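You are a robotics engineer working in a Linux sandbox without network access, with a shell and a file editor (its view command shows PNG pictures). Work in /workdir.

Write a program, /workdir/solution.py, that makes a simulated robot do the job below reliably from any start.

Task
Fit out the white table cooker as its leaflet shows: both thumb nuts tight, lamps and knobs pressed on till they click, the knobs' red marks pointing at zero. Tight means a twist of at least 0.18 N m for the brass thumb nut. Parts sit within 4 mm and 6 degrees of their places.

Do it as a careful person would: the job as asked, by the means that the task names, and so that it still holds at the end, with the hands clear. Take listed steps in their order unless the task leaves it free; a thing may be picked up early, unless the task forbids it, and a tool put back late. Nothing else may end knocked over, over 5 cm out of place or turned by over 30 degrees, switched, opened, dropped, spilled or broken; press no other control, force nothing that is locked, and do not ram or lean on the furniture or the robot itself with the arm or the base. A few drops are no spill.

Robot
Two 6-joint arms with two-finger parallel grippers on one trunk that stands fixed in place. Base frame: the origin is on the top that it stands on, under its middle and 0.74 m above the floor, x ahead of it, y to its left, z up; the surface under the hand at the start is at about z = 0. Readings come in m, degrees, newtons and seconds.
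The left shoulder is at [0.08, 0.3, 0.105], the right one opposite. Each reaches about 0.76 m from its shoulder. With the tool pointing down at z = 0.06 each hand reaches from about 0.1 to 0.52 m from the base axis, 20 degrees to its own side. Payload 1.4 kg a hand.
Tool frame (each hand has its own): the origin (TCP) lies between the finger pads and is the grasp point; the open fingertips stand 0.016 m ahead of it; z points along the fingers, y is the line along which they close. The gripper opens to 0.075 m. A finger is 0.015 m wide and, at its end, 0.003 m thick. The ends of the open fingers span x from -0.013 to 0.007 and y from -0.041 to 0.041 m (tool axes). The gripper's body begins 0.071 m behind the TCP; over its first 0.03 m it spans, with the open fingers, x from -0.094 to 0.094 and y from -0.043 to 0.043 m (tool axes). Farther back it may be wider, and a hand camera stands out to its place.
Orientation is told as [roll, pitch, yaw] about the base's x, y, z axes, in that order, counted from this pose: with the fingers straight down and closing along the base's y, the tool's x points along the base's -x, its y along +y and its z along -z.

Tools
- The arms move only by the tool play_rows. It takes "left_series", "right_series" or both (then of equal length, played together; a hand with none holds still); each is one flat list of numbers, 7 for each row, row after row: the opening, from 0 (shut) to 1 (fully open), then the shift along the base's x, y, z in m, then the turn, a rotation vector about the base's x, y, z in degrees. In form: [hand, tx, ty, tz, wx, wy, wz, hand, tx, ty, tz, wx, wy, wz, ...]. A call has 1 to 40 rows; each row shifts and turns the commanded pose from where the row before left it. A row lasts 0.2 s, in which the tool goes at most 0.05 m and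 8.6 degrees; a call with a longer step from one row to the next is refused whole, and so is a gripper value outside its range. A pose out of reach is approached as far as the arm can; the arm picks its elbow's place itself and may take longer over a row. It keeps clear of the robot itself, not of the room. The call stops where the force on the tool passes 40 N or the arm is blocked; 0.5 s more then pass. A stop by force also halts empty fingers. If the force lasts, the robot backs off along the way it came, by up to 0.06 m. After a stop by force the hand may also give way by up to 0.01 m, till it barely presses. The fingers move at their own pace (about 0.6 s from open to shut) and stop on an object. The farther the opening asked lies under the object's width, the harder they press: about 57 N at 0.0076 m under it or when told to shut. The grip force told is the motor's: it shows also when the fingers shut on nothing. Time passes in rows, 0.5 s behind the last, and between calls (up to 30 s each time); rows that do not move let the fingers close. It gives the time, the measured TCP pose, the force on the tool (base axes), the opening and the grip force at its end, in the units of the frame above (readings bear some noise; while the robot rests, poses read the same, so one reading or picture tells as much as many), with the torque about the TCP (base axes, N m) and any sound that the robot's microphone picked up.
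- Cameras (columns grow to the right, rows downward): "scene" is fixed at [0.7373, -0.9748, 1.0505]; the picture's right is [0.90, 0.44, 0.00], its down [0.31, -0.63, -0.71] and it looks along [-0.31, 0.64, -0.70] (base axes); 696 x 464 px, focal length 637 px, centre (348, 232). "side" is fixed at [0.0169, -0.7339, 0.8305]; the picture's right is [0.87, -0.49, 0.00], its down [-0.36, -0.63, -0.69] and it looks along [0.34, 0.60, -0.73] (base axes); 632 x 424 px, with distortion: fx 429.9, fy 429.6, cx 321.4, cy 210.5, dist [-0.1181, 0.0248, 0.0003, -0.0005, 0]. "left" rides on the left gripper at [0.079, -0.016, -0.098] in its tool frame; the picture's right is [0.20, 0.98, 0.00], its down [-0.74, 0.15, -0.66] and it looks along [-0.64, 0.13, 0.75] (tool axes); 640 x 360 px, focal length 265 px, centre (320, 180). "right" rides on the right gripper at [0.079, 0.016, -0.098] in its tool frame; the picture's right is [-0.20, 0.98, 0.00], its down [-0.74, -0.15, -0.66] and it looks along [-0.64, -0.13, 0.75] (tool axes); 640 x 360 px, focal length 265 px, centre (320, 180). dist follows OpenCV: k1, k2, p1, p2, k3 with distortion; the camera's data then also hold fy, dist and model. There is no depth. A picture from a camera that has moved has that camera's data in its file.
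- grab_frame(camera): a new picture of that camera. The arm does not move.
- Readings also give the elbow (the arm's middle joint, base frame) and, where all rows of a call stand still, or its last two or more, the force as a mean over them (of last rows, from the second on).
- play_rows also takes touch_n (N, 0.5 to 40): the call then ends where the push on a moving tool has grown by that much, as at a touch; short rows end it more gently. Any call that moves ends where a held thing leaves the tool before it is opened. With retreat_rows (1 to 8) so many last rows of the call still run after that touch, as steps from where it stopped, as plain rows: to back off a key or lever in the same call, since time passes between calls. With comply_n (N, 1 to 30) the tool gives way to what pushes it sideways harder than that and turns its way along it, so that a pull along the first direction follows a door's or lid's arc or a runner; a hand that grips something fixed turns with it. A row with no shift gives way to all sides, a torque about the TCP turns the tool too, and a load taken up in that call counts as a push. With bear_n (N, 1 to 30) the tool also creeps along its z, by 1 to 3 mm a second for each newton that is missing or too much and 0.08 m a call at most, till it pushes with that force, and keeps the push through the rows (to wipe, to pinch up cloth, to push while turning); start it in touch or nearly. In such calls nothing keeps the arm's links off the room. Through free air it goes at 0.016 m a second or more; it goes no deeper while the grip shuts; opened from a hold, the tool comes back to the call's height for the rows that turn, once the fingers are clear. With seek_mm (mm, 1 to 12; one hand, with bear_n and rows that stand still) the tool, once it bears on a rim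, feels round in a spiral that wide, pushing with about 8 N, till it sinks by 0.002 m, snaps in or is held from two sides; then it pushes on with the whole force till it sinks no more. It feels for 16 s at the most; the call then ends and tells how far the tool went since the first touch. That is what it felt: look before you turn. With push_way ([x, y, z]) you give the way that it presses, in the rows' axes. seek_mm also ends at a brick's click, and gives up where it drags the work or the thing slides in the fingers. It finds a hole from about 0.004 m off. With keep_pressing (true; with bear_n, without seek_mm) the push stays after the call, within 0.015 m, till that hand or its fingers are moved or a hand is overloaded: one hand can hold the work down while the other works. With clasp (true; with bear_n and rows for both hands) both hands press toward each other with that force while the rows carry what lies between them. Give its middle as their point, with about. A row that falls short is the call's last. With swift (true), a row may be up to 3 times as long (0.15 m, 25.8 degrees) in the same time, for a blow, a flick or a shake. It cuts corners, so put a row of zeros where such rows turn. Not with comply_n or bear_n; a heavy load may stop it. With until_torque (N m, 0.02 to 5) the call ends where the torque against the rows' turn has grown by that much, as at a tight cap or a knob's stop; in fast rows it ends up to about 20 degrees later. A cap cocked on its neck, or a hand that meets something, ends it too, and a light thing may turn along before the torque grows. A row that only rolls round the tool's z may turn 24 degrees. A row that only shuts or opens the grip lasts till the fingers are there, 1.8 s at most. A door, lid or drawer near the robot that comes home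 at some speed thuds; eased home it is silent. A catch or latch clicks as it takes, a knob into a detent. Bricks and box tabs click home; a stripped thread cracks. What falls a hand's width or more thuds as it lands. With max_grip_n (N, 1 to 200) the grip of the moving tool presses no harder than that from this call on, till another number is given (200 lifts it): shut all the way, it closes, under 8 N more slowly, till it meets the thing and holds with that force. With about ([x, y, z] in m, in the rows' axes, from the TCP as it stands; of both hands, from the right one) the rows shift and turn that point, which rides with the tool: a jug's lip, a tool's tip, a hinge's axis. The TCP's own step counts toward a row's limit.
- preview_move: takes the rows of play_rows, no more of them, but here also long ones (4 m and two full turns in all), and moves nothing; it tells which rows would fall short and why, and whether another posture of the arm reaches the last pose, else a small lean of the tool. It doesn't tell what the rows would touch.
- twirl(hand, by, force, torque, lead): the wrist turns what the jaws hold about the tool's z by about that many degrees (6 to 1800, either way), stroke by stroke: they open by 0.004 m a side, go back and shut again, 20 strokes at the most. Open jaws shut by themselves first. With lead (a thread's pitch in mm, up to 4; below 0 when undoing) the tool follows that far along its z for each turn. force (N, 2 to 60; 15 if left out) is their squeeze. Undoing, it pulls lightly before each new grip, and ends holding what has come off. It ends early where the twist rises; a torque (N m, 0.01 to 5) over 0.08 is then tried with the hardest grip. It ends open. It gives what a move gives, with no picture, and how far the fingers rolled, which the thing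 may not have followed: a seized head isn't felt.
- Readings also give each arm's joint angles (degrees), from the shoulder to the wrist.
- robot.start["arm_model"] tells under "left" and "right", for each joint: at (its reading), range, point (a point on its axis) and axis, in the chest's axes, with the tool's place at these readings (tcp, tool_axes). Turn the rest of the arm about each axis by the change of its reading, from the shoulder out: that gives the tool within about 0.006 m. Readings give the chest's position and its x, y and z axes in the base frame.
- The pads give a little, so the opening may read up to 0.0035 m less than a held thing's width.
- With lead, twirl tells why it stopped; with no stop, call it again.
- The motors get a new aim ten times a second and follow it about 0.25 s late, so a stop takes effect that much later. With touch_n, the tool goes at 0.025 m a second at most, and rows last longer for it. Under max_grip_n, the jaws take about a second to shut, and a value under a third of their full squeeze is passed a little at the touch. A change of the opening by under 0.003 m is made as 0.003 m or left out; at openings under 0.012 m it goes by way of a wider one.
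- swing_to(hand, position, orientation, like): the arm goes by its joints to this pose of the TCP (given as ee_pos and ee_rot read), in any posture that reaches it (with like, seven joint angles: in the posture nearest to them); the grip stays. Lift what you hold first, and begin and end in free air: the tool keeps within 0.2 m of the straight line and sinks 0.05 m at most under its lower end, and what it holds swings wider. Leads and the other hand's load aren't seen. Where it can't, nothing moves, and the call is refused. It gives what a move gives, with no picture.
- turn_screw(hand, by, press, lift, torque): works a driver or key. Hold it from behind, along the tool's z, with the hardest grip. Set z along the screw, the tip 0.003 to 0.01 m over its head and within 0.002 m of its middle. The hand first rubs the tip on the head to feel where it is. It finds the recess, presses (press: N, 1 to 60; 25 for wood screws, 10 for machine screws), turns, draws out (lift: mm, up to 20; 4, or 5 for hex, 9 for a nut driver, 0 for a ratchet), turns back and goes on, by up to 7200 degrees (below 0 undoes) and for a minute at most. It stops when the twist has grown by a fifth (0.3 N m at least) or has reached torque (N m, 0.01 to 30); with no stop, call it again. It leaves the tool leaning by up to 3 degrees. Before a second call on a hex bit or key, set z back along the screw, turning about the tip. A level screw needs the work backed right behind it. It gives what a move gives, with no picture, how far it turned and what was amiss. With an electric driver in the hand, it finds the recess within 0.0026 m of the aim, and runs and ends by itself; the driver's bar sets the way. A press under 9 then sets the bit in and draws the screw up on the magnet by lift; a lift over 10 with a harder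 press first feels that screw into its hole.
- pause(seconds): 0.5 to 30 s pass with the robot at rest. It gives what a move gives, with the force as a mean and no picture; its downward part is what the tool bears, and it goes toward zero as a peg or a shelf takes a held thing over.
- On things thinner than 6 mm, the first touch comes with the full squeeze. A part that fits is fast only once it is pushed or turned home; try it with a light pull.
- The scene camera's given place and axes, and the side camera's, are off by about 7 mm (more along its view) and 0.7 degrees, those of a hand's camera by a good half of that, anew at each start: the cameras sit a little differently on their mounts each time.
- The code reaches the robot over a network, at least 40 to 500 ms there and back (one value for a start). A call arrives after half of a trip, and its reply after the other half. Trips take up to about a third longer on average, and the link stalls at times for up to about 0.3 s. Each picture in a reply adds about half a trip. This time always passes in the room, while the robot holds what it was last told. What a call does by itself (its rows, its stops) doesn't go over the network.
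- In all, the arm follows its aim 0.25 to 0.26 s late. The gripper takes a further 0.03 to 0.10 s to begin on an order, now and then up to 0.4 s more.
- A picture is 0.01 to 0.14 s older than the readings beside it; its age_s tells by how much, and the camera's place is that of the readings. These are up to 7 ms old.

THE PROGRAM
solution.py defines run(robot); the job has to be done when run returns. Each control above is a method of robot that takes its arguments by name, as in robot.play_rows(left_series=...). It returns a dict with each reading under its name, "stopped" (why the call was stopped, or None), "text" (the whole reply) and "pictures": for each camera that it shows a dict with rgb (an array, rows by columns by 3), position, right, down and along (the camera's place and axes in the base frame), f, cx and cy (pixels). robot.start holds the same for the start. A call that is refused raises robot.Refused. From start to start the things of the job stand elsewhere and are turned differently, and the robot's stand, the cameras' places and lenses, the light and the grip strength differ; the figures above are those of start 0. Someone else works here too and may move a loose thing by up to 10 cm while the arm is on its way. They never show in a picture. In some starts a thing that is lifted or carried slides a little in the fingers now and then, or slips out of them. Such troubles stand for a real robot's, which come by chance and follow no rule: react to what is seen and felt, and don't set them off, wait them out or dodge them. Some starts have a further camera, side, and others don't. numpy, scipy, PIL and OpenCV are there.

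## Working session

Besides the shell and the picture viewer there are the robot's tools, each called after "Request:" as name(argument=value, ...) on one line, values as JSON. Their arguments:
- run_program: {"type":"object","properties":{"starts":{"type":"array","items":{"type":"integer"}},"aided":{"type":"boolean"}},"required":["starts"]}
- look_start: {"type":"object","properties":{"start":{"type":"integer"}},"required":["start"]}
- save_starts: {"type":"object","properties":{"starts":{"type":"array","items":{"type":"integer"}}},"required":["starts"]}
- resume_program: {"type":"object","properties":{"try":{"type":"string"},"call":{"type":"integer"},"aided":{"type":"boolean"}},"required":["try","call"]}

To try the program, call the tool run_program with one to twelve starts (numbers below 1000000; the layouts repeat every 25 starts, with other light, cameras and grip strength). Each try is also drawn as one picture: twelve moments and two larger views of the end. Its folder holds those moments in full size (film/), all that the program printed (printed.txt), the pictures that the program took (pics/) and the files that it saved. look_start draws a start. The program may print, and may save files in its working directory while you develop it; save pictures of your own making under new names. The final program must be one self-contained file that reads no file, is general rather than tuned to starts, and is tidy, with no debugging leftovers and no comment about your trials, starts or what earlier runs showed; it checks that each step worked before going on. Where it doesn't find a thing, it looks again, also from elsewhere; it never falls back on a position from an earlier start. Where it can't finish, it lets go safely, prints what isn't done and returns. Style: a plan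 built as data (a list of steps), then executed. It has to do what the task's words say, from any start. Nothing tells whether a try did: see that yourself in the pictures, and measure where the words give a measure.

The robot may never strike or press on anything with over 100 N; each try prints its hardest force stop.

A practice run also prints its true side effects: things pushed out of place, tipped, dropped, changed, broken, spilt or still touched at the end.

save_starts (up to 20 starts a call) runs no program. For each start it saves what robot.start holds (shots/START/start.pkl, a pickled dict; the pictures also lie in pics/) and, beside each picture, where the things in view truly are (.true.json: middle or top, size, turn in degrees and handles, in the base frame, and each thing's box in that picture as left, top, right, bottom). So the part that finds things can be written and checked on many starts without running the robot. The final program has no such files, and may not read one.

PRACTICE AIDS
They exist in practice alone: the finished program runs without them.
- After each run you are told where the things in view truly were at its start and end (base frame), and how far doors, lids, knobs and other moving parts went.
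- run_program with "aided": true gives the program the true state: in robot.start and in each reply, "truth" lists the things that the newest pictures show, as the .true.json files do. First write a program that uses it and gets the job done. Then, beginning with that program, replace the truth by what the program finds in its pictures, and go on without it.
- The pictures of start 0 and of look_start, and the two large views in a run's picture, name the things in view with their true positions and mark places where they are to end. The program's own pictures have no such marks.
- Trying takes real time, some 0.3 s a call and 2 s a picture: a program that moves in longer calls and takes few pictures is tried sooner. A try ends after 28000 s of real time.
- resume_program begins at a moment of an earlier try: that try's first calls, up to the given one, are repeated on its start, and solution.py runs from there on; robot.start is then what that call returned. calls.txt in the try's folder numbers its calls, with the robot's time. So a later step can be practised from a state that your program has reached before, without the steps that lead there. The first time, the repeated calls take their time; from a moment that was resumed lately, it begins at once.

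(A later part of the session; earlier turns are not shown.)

```bash
cd /workdir && cat src/a_base.py src/b_arm.py src/g_hand.py
```

```text
import collections
import contextlib
import itertools
import math

import cv2
import numpy as np
from scipy import ndimage
from scipy.spatial.transform import Rotation

cv2.setNumThreads(1)

MM = 0.001
DEG = math.pi / 180
EX, EY, EZ = np.eye(3)
HANDS = ("left", "right")
FAR = 9.0
TRACE = False


# ------------------------------------------------------------------------------------------------
# Frames
# ------------------------------------------------------------------------------------------------

def rot(w):
    """Rotation matrix of a rotation vector."""
    return cv2.Rodrigues(np.asarray(w, float))[0]


def rotvec(R):
    return Rotation.from_matrix(R[:3, :3]).as_rotvec()


def frame(R=None, p=(0, 0, 0)):
    T = np.eye(4)
    if R is not None:
        T[:3, :3] = R
    T[:3, 3] = p
    return T


def shift(x=0.0, y=0.0, z=0.0):
    return frame(None, (x, y, z))


def turn(axis, angle):
    return frame(rot(np.asarray(axis, float) * angle))


def inv(T):
    return frame(T[:3, :3].T, -T[:3, :3].T @ T[:3, 3])


def apply(T, X):
    return np.asarray(X) @ T[:3, :3].T + T[:3, 3]


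def unit(v):
    v = np.asarray(v, float)
    return v / np.maximum(np.linalg.norm(v, axis=-1, keepdims=True), 1e-12)


def norm(v):
    return float(np.linalg.norm(v))


def moved(T, step):
    """T shifted by step[:3] and turned about its own origin by step[3:], both in outer axes."""
    return frame(rot(step[3:]) @ T[:3, :3], T[:3, 3] + step[:3])


def gap(A, B):
    """The step that takes frame B to frame A."""
    return np.r_[A[:3, 3] - B[:3, 3], rotvec(A[:3, :3] @ B[:3, :3].T)]


def yaw_of(T):
    return math.atan2(T[1, 0] - T[0, 1], T[0, 0] + T[1, 1])


def angle_between(a, b):
    return math.atan2(norm(np.cross(a, b)), float(np.dot(a, b)))


def swing(a, b):
    """The shortest rotation that takes direction a to direction b."""
    axis = np.cross(a, b)
    if norm(axis) < 1e-9:
        axis = np.cross(a, EX if abs(a[0]) < 0.9 else EY)
    return rot(unit(axis) * angle_between(a, b))


def stiffness(shift_sd, turn_sd):
    """Information matrix of a pose that is known within these deviations."""
    sd = np.r_[np.broadcast_to(shift_sd, 3), np.broadcast_to(turn_sd, 3)]
    return np.diag(sd ** -2.0)


# ------------------------------------------------------------------------------------------------
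# Arm geometry, and the errors that lie between its readings and its true pose
# ------------------------------------------------------------------------------------------------

DOWN = np.diag([-1.0, 1.0, -1.0])
JOINT_LOW = np.array([-140, -60, -60, -178, -86, -118]) * DEG
JOINT_HIGH = np.array([140, 118, 85, -2, 88, 118]) * DEG
FARTHEST_INWARD = 78 * DEG
SHOULDER_OUT, UPPER_ARM, FOREARM, FOREARM_RISE, WRIST_DROP = 0.02, 0.264, 0.245, 0.06, 0.074
WRIST_TO_TCP = np.array([0.044, 0.0, 0.1663])
LINK_MASS = (1.47, 0.98, 0.47, 0.4, 0.75)


def about_axis(k, angle):
    """Rotation matrices about coordinate axis k, for an array of angles."""
    R = np.zeros(np.shape(angle) + (3, 3))
    i, j = (k + 1) % 3, (k + 2) % 3
    R[..., k, k] = 1
    R[..., i, i] = R[..., j, j] = np.cos(angle)
    R[..., j, i] = np.sin(angle)
    R[..., i, j] = -R[..., j, i]
    return R


class Arm:
    """Joint angles are as the motors read them; true poses are in the frame of the work."""

    BASE, OFFSET, SAG, PLAY, MOUNT = slice(0, 6), slice(6, 12), slice(12, 18), slice(18, 24), slice(24, 30)
    TYPICAL = np.r_[np.zeros(12), np.array([0.04, 0.04, 0.045, 0.45, 0.7, 0.5]) * DEG,
                    np.array([-0.17, -0.05, -0.04, -0.03, -0.06, -0.04]) * DEG, np.zeros(6)]
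    SPREAD = np.r_[0.03, 0.03, 0.01, np.array([1.2, 1.2, 4]) * DEG, np.full(6, 2.2 * DEG),
                   np.array([0.001, 0.02, 0.025, 0.22, 0.35, 0.4]) * DEG, np.full(6, 0.05 * DEG),
                   np.full(3, 4 * MM), np.full(3, 0.35 * DEG)]

    def __init__(self, shoulder, mount):
        self.shoulder, self.mount_drawn = np.array(shoulder), mount
        self.side = np.sign(self.shoulder[1])
        self.error, self.doubt = self.TYPICAL.copy(), np.diag(self.SPREAD ** 2)
        self.white = np.ones(3, np.float32)

    def chain(self, q):
        """Tool frames as read, with the point and axis of each joint, for an array of postures."""
        q = np.asarray(q)
        pitch = np.cumsum(q[..., 1:4], -1)
        heading = about_axis(2, q[..., 0])
        upper, fore, wrist = (heading @ about_axis(1, pitch[..., k]) for k in range(3))
        roll = wrist @ about_axis(0, q[..., 4])
        first = self.shoulder + 0 * heading[..., 0]
        second = first + SHOULDER_OUT * heading[..., 0]
        third = second + UPPER_ARM * upper[..., 2]
        fourth = third + FOREARM * fore[..., 0] + FOREARM_RISE * fore[..., 2]
        centre = fourth - WRIST_DROP * wrist[..., 2]
        T = np.zeros(q.shape[:-1] + (4, 4))
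        T[..., :3, :3] = roll @ about_axis(2, q[..., 5]) @ DOWN
        T[..., :3, 3] = centre + T[..., :3, :3] @ WRIST_TO_TCP
        T[..., 3, 3] = 1
        across = heading[..., 1]
        return (T, np.stack([first, second, third, fourth, centre, centre], -2),
                np.stack([heading[..., 2], across, across, across, wrist[..., 0], roll[..., 2]], -2))

    def solve(self, T):
        """Joint angles for an array of tool frames as read; NaN beyond the arm's length."""
        R = T[..., :3, :3]
        centre = T[..., :3, 3] - R @ WRIST_TO_TCP - self.shoulder
        heading = np.arctan2(centre[..., 1], centre[..., 0])
        M = about_axis(2, -heading) @ R @ DOWN
        pitch = np.arctan2(M[..., 0, 2], M[..., 2, 2])
        out = np.hypot(centre[..., 0], centre[..., 1]) - SHOULDER_OUT + WRIST_DROP * np.sin(pitch)
        up = centre[..., 2] + WRIST_DROP * np.cos(pitch)
        fore = math.hypot(FOREARM, FOREARM_RISE)
        cosine = (out ** 2 + up ** 2 - UPPER_ARM ** 2 - fore ** 2) / (2 * UPPER_ARM * fore)
        bend = np.arccos(np.where(np.abs(cosine) < 1, cosine, np.nan))
        lean = np.arctan2(out, up) - np.arctan2(fore * np.sin(bend), UPPER_ARM + fore * np.cos(bend))
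        elbow = bend - math.atan2(FOREARM, FOREARM_RISE)
        return np.stack([heading, lean, elbow, pitch - lean - elbow, -np.arcsin(np.clip(M[..., 1, 2], -1, 1)),
                         np.arctan2(M[..., 1, 0], M[..., 1, 1])], -1)

    def weight_torque(self, q):
        T, points, axes = self.chain(q)
        middles = [points[..., 1:3, :].mean(-2), points[..., 2:4, :].mean(-2), points[..., 4, :], points[..., 4, :],
                   T[..., :3, 3] + T[..., :3, :3] @ np.array([-0.03, 0, -0.1])]
        torque = np.zeros(np.shape(q))
        for link, (mass, middle) in enumerate(zip(LINK_MASS, middles)):
            lever = middle[..., None, :] - points
            torque[..., :link + 2] += 9.81 * mass * (lever[..., 0] * axes[..., 1]
                                                     - lever[..., 1] * axes[..., 0])[..., :link + 2]
        return torque

    def bend(self, q, way):
        return self.error[self.OFFSET] + self.error[self.SAG] * self.weight_torque(q) + self.error[self.PLAY] * way

    @property
    def base(self):
        return moved(frame(None, self.shoulder), self.error[self.BASE]) @ frame(None, -self.shoulder)

    @property
    def mount(self):
        return moved(self.mount_drawn, self.error[self.MOUNT])

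    def tool(self, q, way=0):
        """True tool frames; way tells in which sense each joint moved last."""
        return self.base @ self.chain(q + self.bend(q, way))[0]

    def posture(self, T, way=0):
        """Joint readings at which the tool truly is at T."""
        q = self.solve(inv(self.base) @ T)
        return q - self.bend(q - self.error[self.OFFSET], way)

    def jacobian(self, q, point=None):
        """Shift of a point (the TCP by default) and turn of the tool, for each joint's turn."""
        T, points, axes = self.chain(q)
        spot = T[:3, 3] if point is None else apply(T, point)
        return np.vstack([np.cross(axes, spot - points).T, axes.T])

    def slopes(self, q, way, point=None):
        """The jacobian of the true arm."""
        return np.kron(np.eye(2), self.base[:3, :3]) @ self.jacobian(q + self.bend(q, way), point)

    def camera_slopes(self, q, way):
        """The true camera frame and its change with each of the errors."""
        T = self.tool(q, way)
        C = T @ self.mount
        by_base = np.eye(6)
        by_base[:3, 3:] = np.cross(np.eye(3), C[:3, 3] - apply(self.base, self.shoulder)).T
        by_joint = self.slopes(q, way, self.mount[:3, 3])
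        return C, np.hstack([by_base, by_joint, by_joint * self.weight_torque(q), by_joint * way,
                             np.kron(np.eye(2), T[:3, :3])])

    def calibrate(self, sightings, mounts=()):
        """Fits the errors to lists of (q, way, camera frame, information) and of (mount frame, information)."""
        for _ in range(5):
            H = np.diag(self.SPREAD ** -2.0)
            g = H @ (self.TYPICAL - self.error)
            for q, way, seen, information in sightings:
                C, slopes = self.camera_slopes(q, way)
                H += slopes.T @ information @ slopes
                g += slopes.T @ information @ gap(seen, C)
            for seen, information in mounts:
                H[self.MOUNT, self.MOUNT] += information
                g[self.MOUNT] += information @ gap(seen, self.mount)
            self.error = self.error + np.linalg.solve(H, g)
        self.doubt = np.linalg.inv(H)

    def room(self, q):
        """How far the joints are from their limits, and the arm from the robot's pole, for an array of postures."""
        room = np.minimum(np.minimum(q - JOINT_LOW, JOINT_HIGH - q).min(-1), FARTHEST_INWARD + self.side * q[..., 0])
        return np.nan_to_num(room, nan=-1)


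# ------------------------------------------------------------------------------------------------
# Moving a hand
# ------------------------------------------------------------------------------------------------

class Trouble(Exception):
    """Something did not go as planned; what is known has been updated, and the step may be tried again."""


FAULTS = Trouble, ValueError, IndexError


def gripper_points():
    """Points of the fingertips and of the rest of the hand; the last column tells with which finger they move."""
    tips, rest = [], []
    for z in (16, 13, 10, 7, 3, -1, -5, -10, -15, -20, -27, -34, -42, -50, -58, -66):
        front, thick, thin = (np.interp(-z, -FINGER[:, 0], FINGER[:, k]) for k in (1, 3, 4))
        back = np.interp(-z, -FINGER[[0, -1], 0], FINGER[[0, -1], 2])
        for x in np.linspace(back, front, int((front - back) / (3.8 if z > -22 else 9)) + 2):
            for s, y in itertools.product((1, -1), (0, np.interp(x, (back, front), (thin, thick)) + 0.3)):
                (tips if z > -22 else rest).append((x, s * y, z, s))
    rest += [(x, y, -69, 0) for x in np.linspace(-94, 24, 12) for y in np.linspace(-44, 44, 9)]
    rest += [(79 + x, y, -98 + z, 0) for x in (-15, 0, 15) for y in (-31, -16, 0, 16, 31) for z in (-14, 14)]
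    rest += [(-44 + 50 * math.cos(a), 50 * math.sin(a), z, 0) for a in np.arange(12) * 30 * DEG for z in (-100, -170)]
    return np.array(tips) * [MM, MM, MM, 1], np.array(rest) * [MM, MM, MM, 1]


TIP_POINTS, BODY_POINTS = gripper_points()


def headroom(points, tools, widths, terrain, layer):
    """For each tool frame, the least height of these points of the hand above a layer of the terrain."""
    X = points[:, :3] @ np.swapaxes(tools[:, :3, :3], 1, 2) + tools[:, None, :3, 3]
    X += points[:, 3:] * (tools[:, :3, 1] * np.reshape(widths, (-1, 1)) / 2)[:, None]
    return (X[..., 2] - layer[terrain.cell(X)]).min(1)


class Hand:
    """Drives one arm in its joints, making up for their friction and their steady errors."""

    FRICTION = np.array([0.24, 0.62, 0.45, 0.36, 0.40, 0.38]) * DEG
    SPRINGS = np.array([80.0, 80, 80, 10, 10, 10])
    FULL_WIDTH = 75 * MM
    FARTHEST = 0.45

    def __init__(self, robot, name):
        self.robot, self.name, self.side = robot, name, 1 if name == "left" else -1
        mount = inv(self.read_pose(robot.start)) @ camera_frame(robot.start["pictures"][name])
        self.arm, self.snaps = Arm([0.06, 0.3 * self.side, 0.105], mount), 0
        self.note(robot.start)
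        self.sent, self.bias, self.way = self.q.copy(), np.zeros(6), np.zeros(6)
        self.opening, self.adrift = 1.0, True
        self.held = self.in_hand = self.as_gripped = self.held_width = None
        self.parked = False
        if TRACE: self.log = []

    def read_pose(self, reply):
        R = Rotation.from_euler("xyz", reply[self.name + "_ee_rot"], degrees=True).as_matrix()
        return frame(R @ DOWN, reply[self.name + "_ee_pos"])

    def note(self, reply):
        self.reply = reply
        self.q = self.arm.solve(self.read_pose(reply))
        self.width = reply[self.name + "_grip_width"]
        self.torque = reply[self.name + "_moment"][2]
        self.snaps += str(reply.get("heard")).count("snap") - str(reply.get("heard")).count("pop")
        if TRACE and reply.get("heard"): trace("HEARD", reply["heard"])

    @property
    def tool(self):
        return self.arm.tool(self.q, self.way)

    @property
    def has_slid(self):
        """Whether the fingers have come to hold their part elsewhere than at first."""
        return abs(self.width - self.held_width) > 3 * MM

    def view(self):
        picture = self.robot.grab_frame(camera=self.name)["pictures"][self.name]
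        return View(self.arm, picture, self.way, self.width)

    def lose_track(self):
        """After a stop, the commanded pose is only known to be near the measured one."""
        self.sent, self.adrift = self.q + self.bias, True

    def regain_track(self):
        """In free air: commands the present pose outright, so that the commanded pose is known again."""
        T = self.arm.chain(self.q + self.bias)[0]
        angles = Rotation.from_matrix(T[:3, :3] @ DOWN).as_euler("xyz", degrees=True)
        try:
            self.sent = self.q + self.bias
            self.note(self.robot.swing_to(hand=self.name, position=T[:3, 3].tolist(), orientation=angles.tolist(),
                                          like=list(self.reply[self.name + "_joint angles"])))
        except self.robot.Refused:
            pass
        self.adrift = False

    def play(self, aims, **options):
        """Plays a row for each aim of the motors, and more where a step is too long."""
        aims = np.clip(aims, JOINT_LOW - 1.5 * DEG, JOINT_HIGH + 1.5 * DEG)
        frames = self.arm.chain(np.array([self.sent, *aims]))[0]
        rows = []
        for step in map(gap, frames[1:], frames):
            parts = int(max(norm(step[:3]) / 0.048, norm(step[3:]) / (8.3 * DEG))) + 1
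            rows += [[self.opening, *step[:3] / parts, *step[3:] / DEG / parts]] * parts
        if not np.isfinite(rows).all():
            raise Trouble("a pose is out of reach")
        self.parked = False
        for first in range(0, len(rows), 40):
            try:
                self.note(self.robot.play_rows(**{self.name + "_series": np.ravel(rows[first:first + 40]).tolist()},
                                               **options))
                stopped = self.reply["stopped"]
            except self.robot.Refused as refusal:
                stopped = str(refusal)
            if stopped:
                self.lose_track()
                raise Trouble(f"the {self.name} arm was stopped: {stopped}")
        self.sent = aims[-1]

    def load(self, q, force, point=None):
        """How far the aims must lead the joints for the tool to exert a force at one of its points."""
        return force @ self.arm.jacobian(q, point)[:3] / self.SPRINGS

    def weight(self, q):
        if not self.held or not self.held.kind.mass:
            return 0
        return self.load(q, 9.81 * self.held.kind.mass * EZ, apply(self.in_hand, self.held.kind.shape.middle))

    @property
    def idle(self):
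        """The aims under which the joints stay where they are and the tool presses on nothing."""
        return self.q + self.bias + self.weight(self.q)

    def follow(self, path, pace=1.0, last=0.1, heed=1.2 * DEG, bear=0.0, **options):
        """Runs along postures, easing in and out and bearing down by some newtons.

        It learns from where it ends, unless a joint misses by more than heed, which is put down to a touch.
        """
        if not len(path):
            return
        path = np.array([self.q, *np.clip(path, JOINT_LOW, JOINT_HIGH)])
        frames = self.arm.chain(path)[0]
        steps = np.array(list(map(gap, frames[1:], frames))) if np.isfinite(path).all() else None
        if steps is None:
            raise Trouble("a pose is out of reach")
        sizes = np.maximum(np.linalg.norm(steps[:, :3], axis=1) / 0.036, np.linalg.norm(steps[:, 3:], axis=1) / 0.11)
        length = np.r_[0, np.cumsum(sizes + 1e-6)]
        marks, step = [length[-1]], last
        while marks[-1] > 0:
            marks.append(marks[-1] - step)
            step = min(pace, step + 0.25, 0.25 + 0.5 * marks[-1])
        aims, trailing = [], self.q
        for mark in marks[-2::-1]:
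            q = np.array([np.interp(mark, length, column) for column in path.T])
            trailing = trailing.clip(q - 0.1 * DEG, q + 0.1 * DEG)
            sense = (q - trailing) / (0.1 * DEG)
            self.way = np.where(np.abs(sense) > 0.9, np.sign(sense), self.way)
            aims.append(q + sense * self.FRICTION + self.bias + self.weight(q) + self.load(q, -bear * EZ))
        self.play(aims, **options)
        miss = path[-1] - self.q
        if TRACE: self.log.append((path[-1].copy(), miss.copy(), self.bias.copy(), sense.copy(), heed, last, path[-1] - path[0]))
        if np.abs(miss).max() > 10 * DEG:
            self.lose_track()
            raise Trouble(f"the {self.name} arm has not got where it was sent")
        if np.abs(miss).max() < heed:
            self.bias = self.bias + miss - 0.65 * miss.clip(-0.35 * DEG, 0.35 * DEG)
        if np.abs(self.bias).max() > 2.5 * DEG:
            if TRACE: trace("BIAS RESET", self.bias / DEG)
            self.bias = np.zeros(6)
            self.lose_track()

    def line(self, start, end, count=8):
        """Postures along a straight line of the tool, without its start."""
        step = gap(end, start)
        return self.arm.posture(np.array([moved(start, step * (k + 1) / count) for k in range(count)]), self.way)

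    def rise(self, start, height):
        """Postures straight up from a tool frame, as far as the joints allow."""
        path = self.line(start, shift(z=height) @ start)
        return path[:np.argmin(np.r_[self.arm.room(path) > 0.5 * DEG, False])]

    def keeps_off(self, tools):
        """Which tool frames leave the other arm enough room."""
        ends = np.stack([tools[:, :3, 3], tools[:, :3, 3] - tools[:, :3, :3] @ WRIST_TO_TCP])
        away = np.linalg.norm((ends - self.arm.shoulder * [1, -1, 1])[..., :2], axis=-1)
        return (away > 0.2).all(0) & (self.side * tools[:, 1, 3] > -0.27)

    def clearance(self, tools, terrain, width=None):
        """Least height of the hand, and of what it holds, above the terrain with its margins."""
        width = width or max(self.width, self.opening * self.FULL_WIDTH)
        room = headroom(np.vstack([TIP_POINTS[::3], BODY_POINTS]), tools, width, terrain, terrain.cruise)
        if not self.held:
            return room
        X = apply(self.in_hand, np.vstack([self.held.kind.skin[0], self.held.kind.shape.points[::8]]))
        return np.minimum(room, headroom(np.c_[X, X[:, 0] * 0], tools, width, terrain, terrain.wide))

    def arch(self, start, end, terrain, margin):
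        """Postures from one to another, with the shoulder leaning back as far as it takes to pass over things."""
        share = np.r_[0, np.linspace(0, 1, 12 + int(np.abs(end - start).max() / (4 * DEG))), 1]
        path = start + (end - start) * share[:, None]
        if self.held:
            tools = self.arm.tool(path)
            chord = tools[0, 0, 3] + (tools[-1, 0, 3] - tools[0, 0, 3]) * share
            tools[:, 0, 3] = np.minimum(tools[:, 0, 3], np.maximum(chord, self.FARTHEST))
            drawn_in = self.arm.posture(tools)
            path = np.where((self.arm.room(drawn_in) > 0)[:, None], drawn_in, path)
        for _ in range(12):
            tools = self.arm.tool(path)
            short = (margin - self.clearance(tools, terrain))[1:-1].clip(0, 0.03)
            if short.max() < 2 * MM:
                return path
            lever = np.linalg.norm(tools[1:-1, :2, 3] - self.arm.shoulder[:2], axis=1)
            back = ndimage.maximum_filter1d(short / np.maximum(lever, 0.2), 5)
            path[1:-1, 1] -= np.maximum(back, ndimage.uniform_filter1d(back, 7))
        return None

    def travel(self, goal, terrain, drop=0.0, margin=12 * MM, **options):
        """Goes up clear of things, over them, and straight down by drop to a tool frame."""
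        here = self.tool
        low = margin - self.clearance(here[None], terrain)[0]
        if self.adrift:
            if low > 0:
                self.follow(self.rise(here, low + 5 * MM))
            self.regain_track()
            here, low = self.tool, 0
        up = self.rise(here, low + 3 * MM) if low > 0 else np.zeros((0, 6))
        end = self.arm.posture(goal, self.way)
        drop = max(drop, margin + 3 * MM - self.clearance(goal[None], terrain)[0])
        down = np.vstack([self.rise(goal, drop)[::-1], end]) if drop > 0 else end[None]
        start = up[-1] if len(up) else self.q
        over = self.arch(start, down[0], terrain, margin)
        if over is None:
            halves = [self.arch(a, b, terrain, margin) for a, b in ((start, self.ready()), (self.ready(), down[0]))]
            if any(half is None for half in halves):
                raise Trouble("there is no free way for the arm")
            over = np.vstack(halves)
        self.follow(np.vstack([up, over, down]), heed=math.inf, **options)

    def move(self, goal, **options):
        self.follow(self.line(self.tool, goal), **options)

    def lift(self, height):
        """Goes straight up, out of touch with things."""
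        self.follow(self.rise(self.tool, height), last=0.25, heed=0)

    def park(self, terrain):
        if not self.parked:
            self.travel(self.arm.tool(self.ready(20)), terrain, last=0.3)
            self.parked = True

    def ready(self, heading=0.0):
        return np.array([heading * self.side, 8, 0, -10, 0, 0]) * DEG

    def set_opening(self, width, **options):
        self.opening = float(np.clip(width / self.FULL_WIDTH, 0, 1))
        self.play([self.sent], **options)

    def push(self, force, rocking=0.0):
        """Builds up a downward force on the fingertips, and then lets a sideways one go twice round."""
        aim = self.idle + self.load(self.q, -force * EZ, FINGERTIP * EZ)
        ways = [rot(EZ * angle * DEG) @ EX for angle in range(0, 720, 30)] if rocking else []
        self.play([self.sent + (aim - self.sent) * share for share in (1 / 3, 2 / 3, 1)]
                  + [aim + self.load(self.q, rocking * way, FINGERTIP * EZ) for way in ways] + [aim])

    def twist(self, start, angle):
        """Turns the tool to an angle from a frame, about the upright between its fingertips."""
        about = shift(*apply(start, (FINGERTIP - 4 * MM) * EZ))
        self.move(about @ turn(EZ, angle) @ inv(about) @ start, heed=0)

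    def lean_for(self, drop, point):
        """The turn of the shoulder alone that lowers a point of the tool by so much."""
        return np.eye(6)[1] * drop / -self.arm.slopes(self.q, self.way, point)[2, 1]

    def poise(self, tool, point, height):
        """Comes down from above to where the shoulder alone would lower the tool by height to a frame."""
        poised = self.arm.tool(self.arm.posture(tool, self.way) - self.lean_for(height, point), self.way)
        top = shift(z=15 * MM) @ poised
        up = self.rise(self.tool, top[2, 3] - self.tool[2, 3]) if top[2, 3] > self.tool[2, 3] + 8 * MM else []
        self.follow([*up, *self.line(top, poised)])

    def ease_off(self, point, height):
        """Raises a point of the tool to a height by the shoulder alone, so that the other joints stay as they are."""
        aim = self.idle - np.eye(6)[1] * self.FRICTION
        for _ in range(4):
            short = height - apply(self.tool, point)[2]
            if short < 3 * MM:
                break
            aim = aim - self.lean_for(short, point)
            self.play([aim, aim])
            self.way[1] = -1

    def dab(self, tool, point, past, yaw_matters):
        """From just above a tool frame: shakes the wrist into line, then lowers the tool past it by the shoulder.

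        The dying shake leaves the wrist's joints at their aims, where friction would stop them short.
        """
        miss = np.r_[apply(tool, point) - apply(self.tool, point), gap(tool, self.tool)[3:]]
        weights = 1 / np.array([0.1 * MM, 0.1 * MM, 0.1 * MM, 2 * DEG, 2 * DEG, (0.2 if yaw_matters else 2) * DEG])
        wrist, shoulder = np.array([0, 0, 0, 1, 1, 1]), np.eye(6)[1]
        slopes = self.arm.slopes(self.q, self.way, point) * (wrist + shoulder)
        turns = np.linalg.lstsq(slopes * weights[:, None], miss * weights, rcond=None)[0]
        lined_up, lean = self.idle + turns * wrist, turns * shoulder + self.lean_for(past, point)
        self.play([lined_up + wrist * angle * DEG for angle in (1.3, -1.0, 0.75, -0.55, 0.35, -0.15)]
                  + [lined_up + shoulder * self.FRICTION + lean * share for share in (0.45, 0.75, 1)])
        self.way = self.way * (1 - wrist - shoulder) + shoulder

    def sink(self, point, depth):
        """Aims a point of the tool lower, by the shoulder alone."""
        self.play([self.sent + self.lean_for(depth, point)])

    def viewpoints(self, points, count, terrain, taken=(), nearest=0.13, margin=25 * MM, variety=0.0):
        """Tool frames from which these points are best told apart in depth, given the views already taken."""
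        rng = np.random.default_rng(len(taken) + count)
        n, mount = 2500, self.arm.mount
        tools = np.tile(np.eye(4), (n, 1, 1))
        tools[:, :3, :3] = (Rotation.from_rotvec(rng.normal(0, 0.3, (n, 3)) * [1, 1, 0]).as_matrix()
                            @ about_axis(2, rng.uniform(-math.pi, math.pi, n)) @ DOWN)
        sight = unit(np.c_[rng.uniform(-0.4, 0.4, n), rng.uniform(-0.35, -0.1, n), np.ones(n)])
        seen = apply(mount, sight * rng.uniform(nearest, nearest + 0.1, (n, 1)))
        tools[:, :3, 3] = points[rng.integers(len(points), size=n)] - np.einsum("nij,nj->ni", tools[:, :3, :3], seen)
        tools = tools[(self.arm.room(self.arm.posture(tools)) > 3 * DEG) & self.keeps_off(tools)][:500]
        tools = tools[self.clearance(tools, terrain, self.FULL_WIDTH) > margin][:250]
        cameras = np.array([view.frame for view in taken] + list(tools @ mount)).reshape(-1, 4, 4)
        sight = points - cameras[:, None, :3, 3]
        local = sight @ cameras[:, :3, :3]
        u, v = (local[..., k] / np.maximum(local[..., 2], 1e-3) for k in (0, 1))
        shown = (np.abs(u) < 1.05) & (v > -0.55) & (v < np.where(np.abs(u) < 0.75, 0.08, 0.5))
        rays = unit(sight)
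        for back in (8, 16, 28, 45):
            X = points - rays * back * MM
            shown &= X[..., 2] > terrain.height(X)
        weight = shown * np.abs(rays[..., 2]) / np.maximum(np.sum(sight ** 2, -1), nearest ** 2) ** 1.5 * 0.2 ** 3
        gain = weight[..., None, None] * (np.eye(3) - rays[..., :, None] * rays[..., None, :])
        known, gain = gain[:len(taken)].sum(0) + 0.08 * np.eye(3), gain[len(taken):]
        postures, chosen = self.arm.posture(tools), []
        for _ in range(min(count, len(tools))):
            before = np.array([self.q] + [view.q for view in taken] + list(postures[chosen]))
            novelty = np.linalg.norm((postures[:, None] - before) * [0.5, 0.5, 0.5, 1, 2, 0.4], axis=2).min(1)
            chosen.append(np.argmax(np.log(np.linalg.det(known + gain)).mean(1) + variety * novelty))
            known = known + gain[chosen[-1]]
        chosen.sort(key=lambda k: postures[k, 5] * np.sign(-self.q[5]))
        return list(tools[chosen])
```

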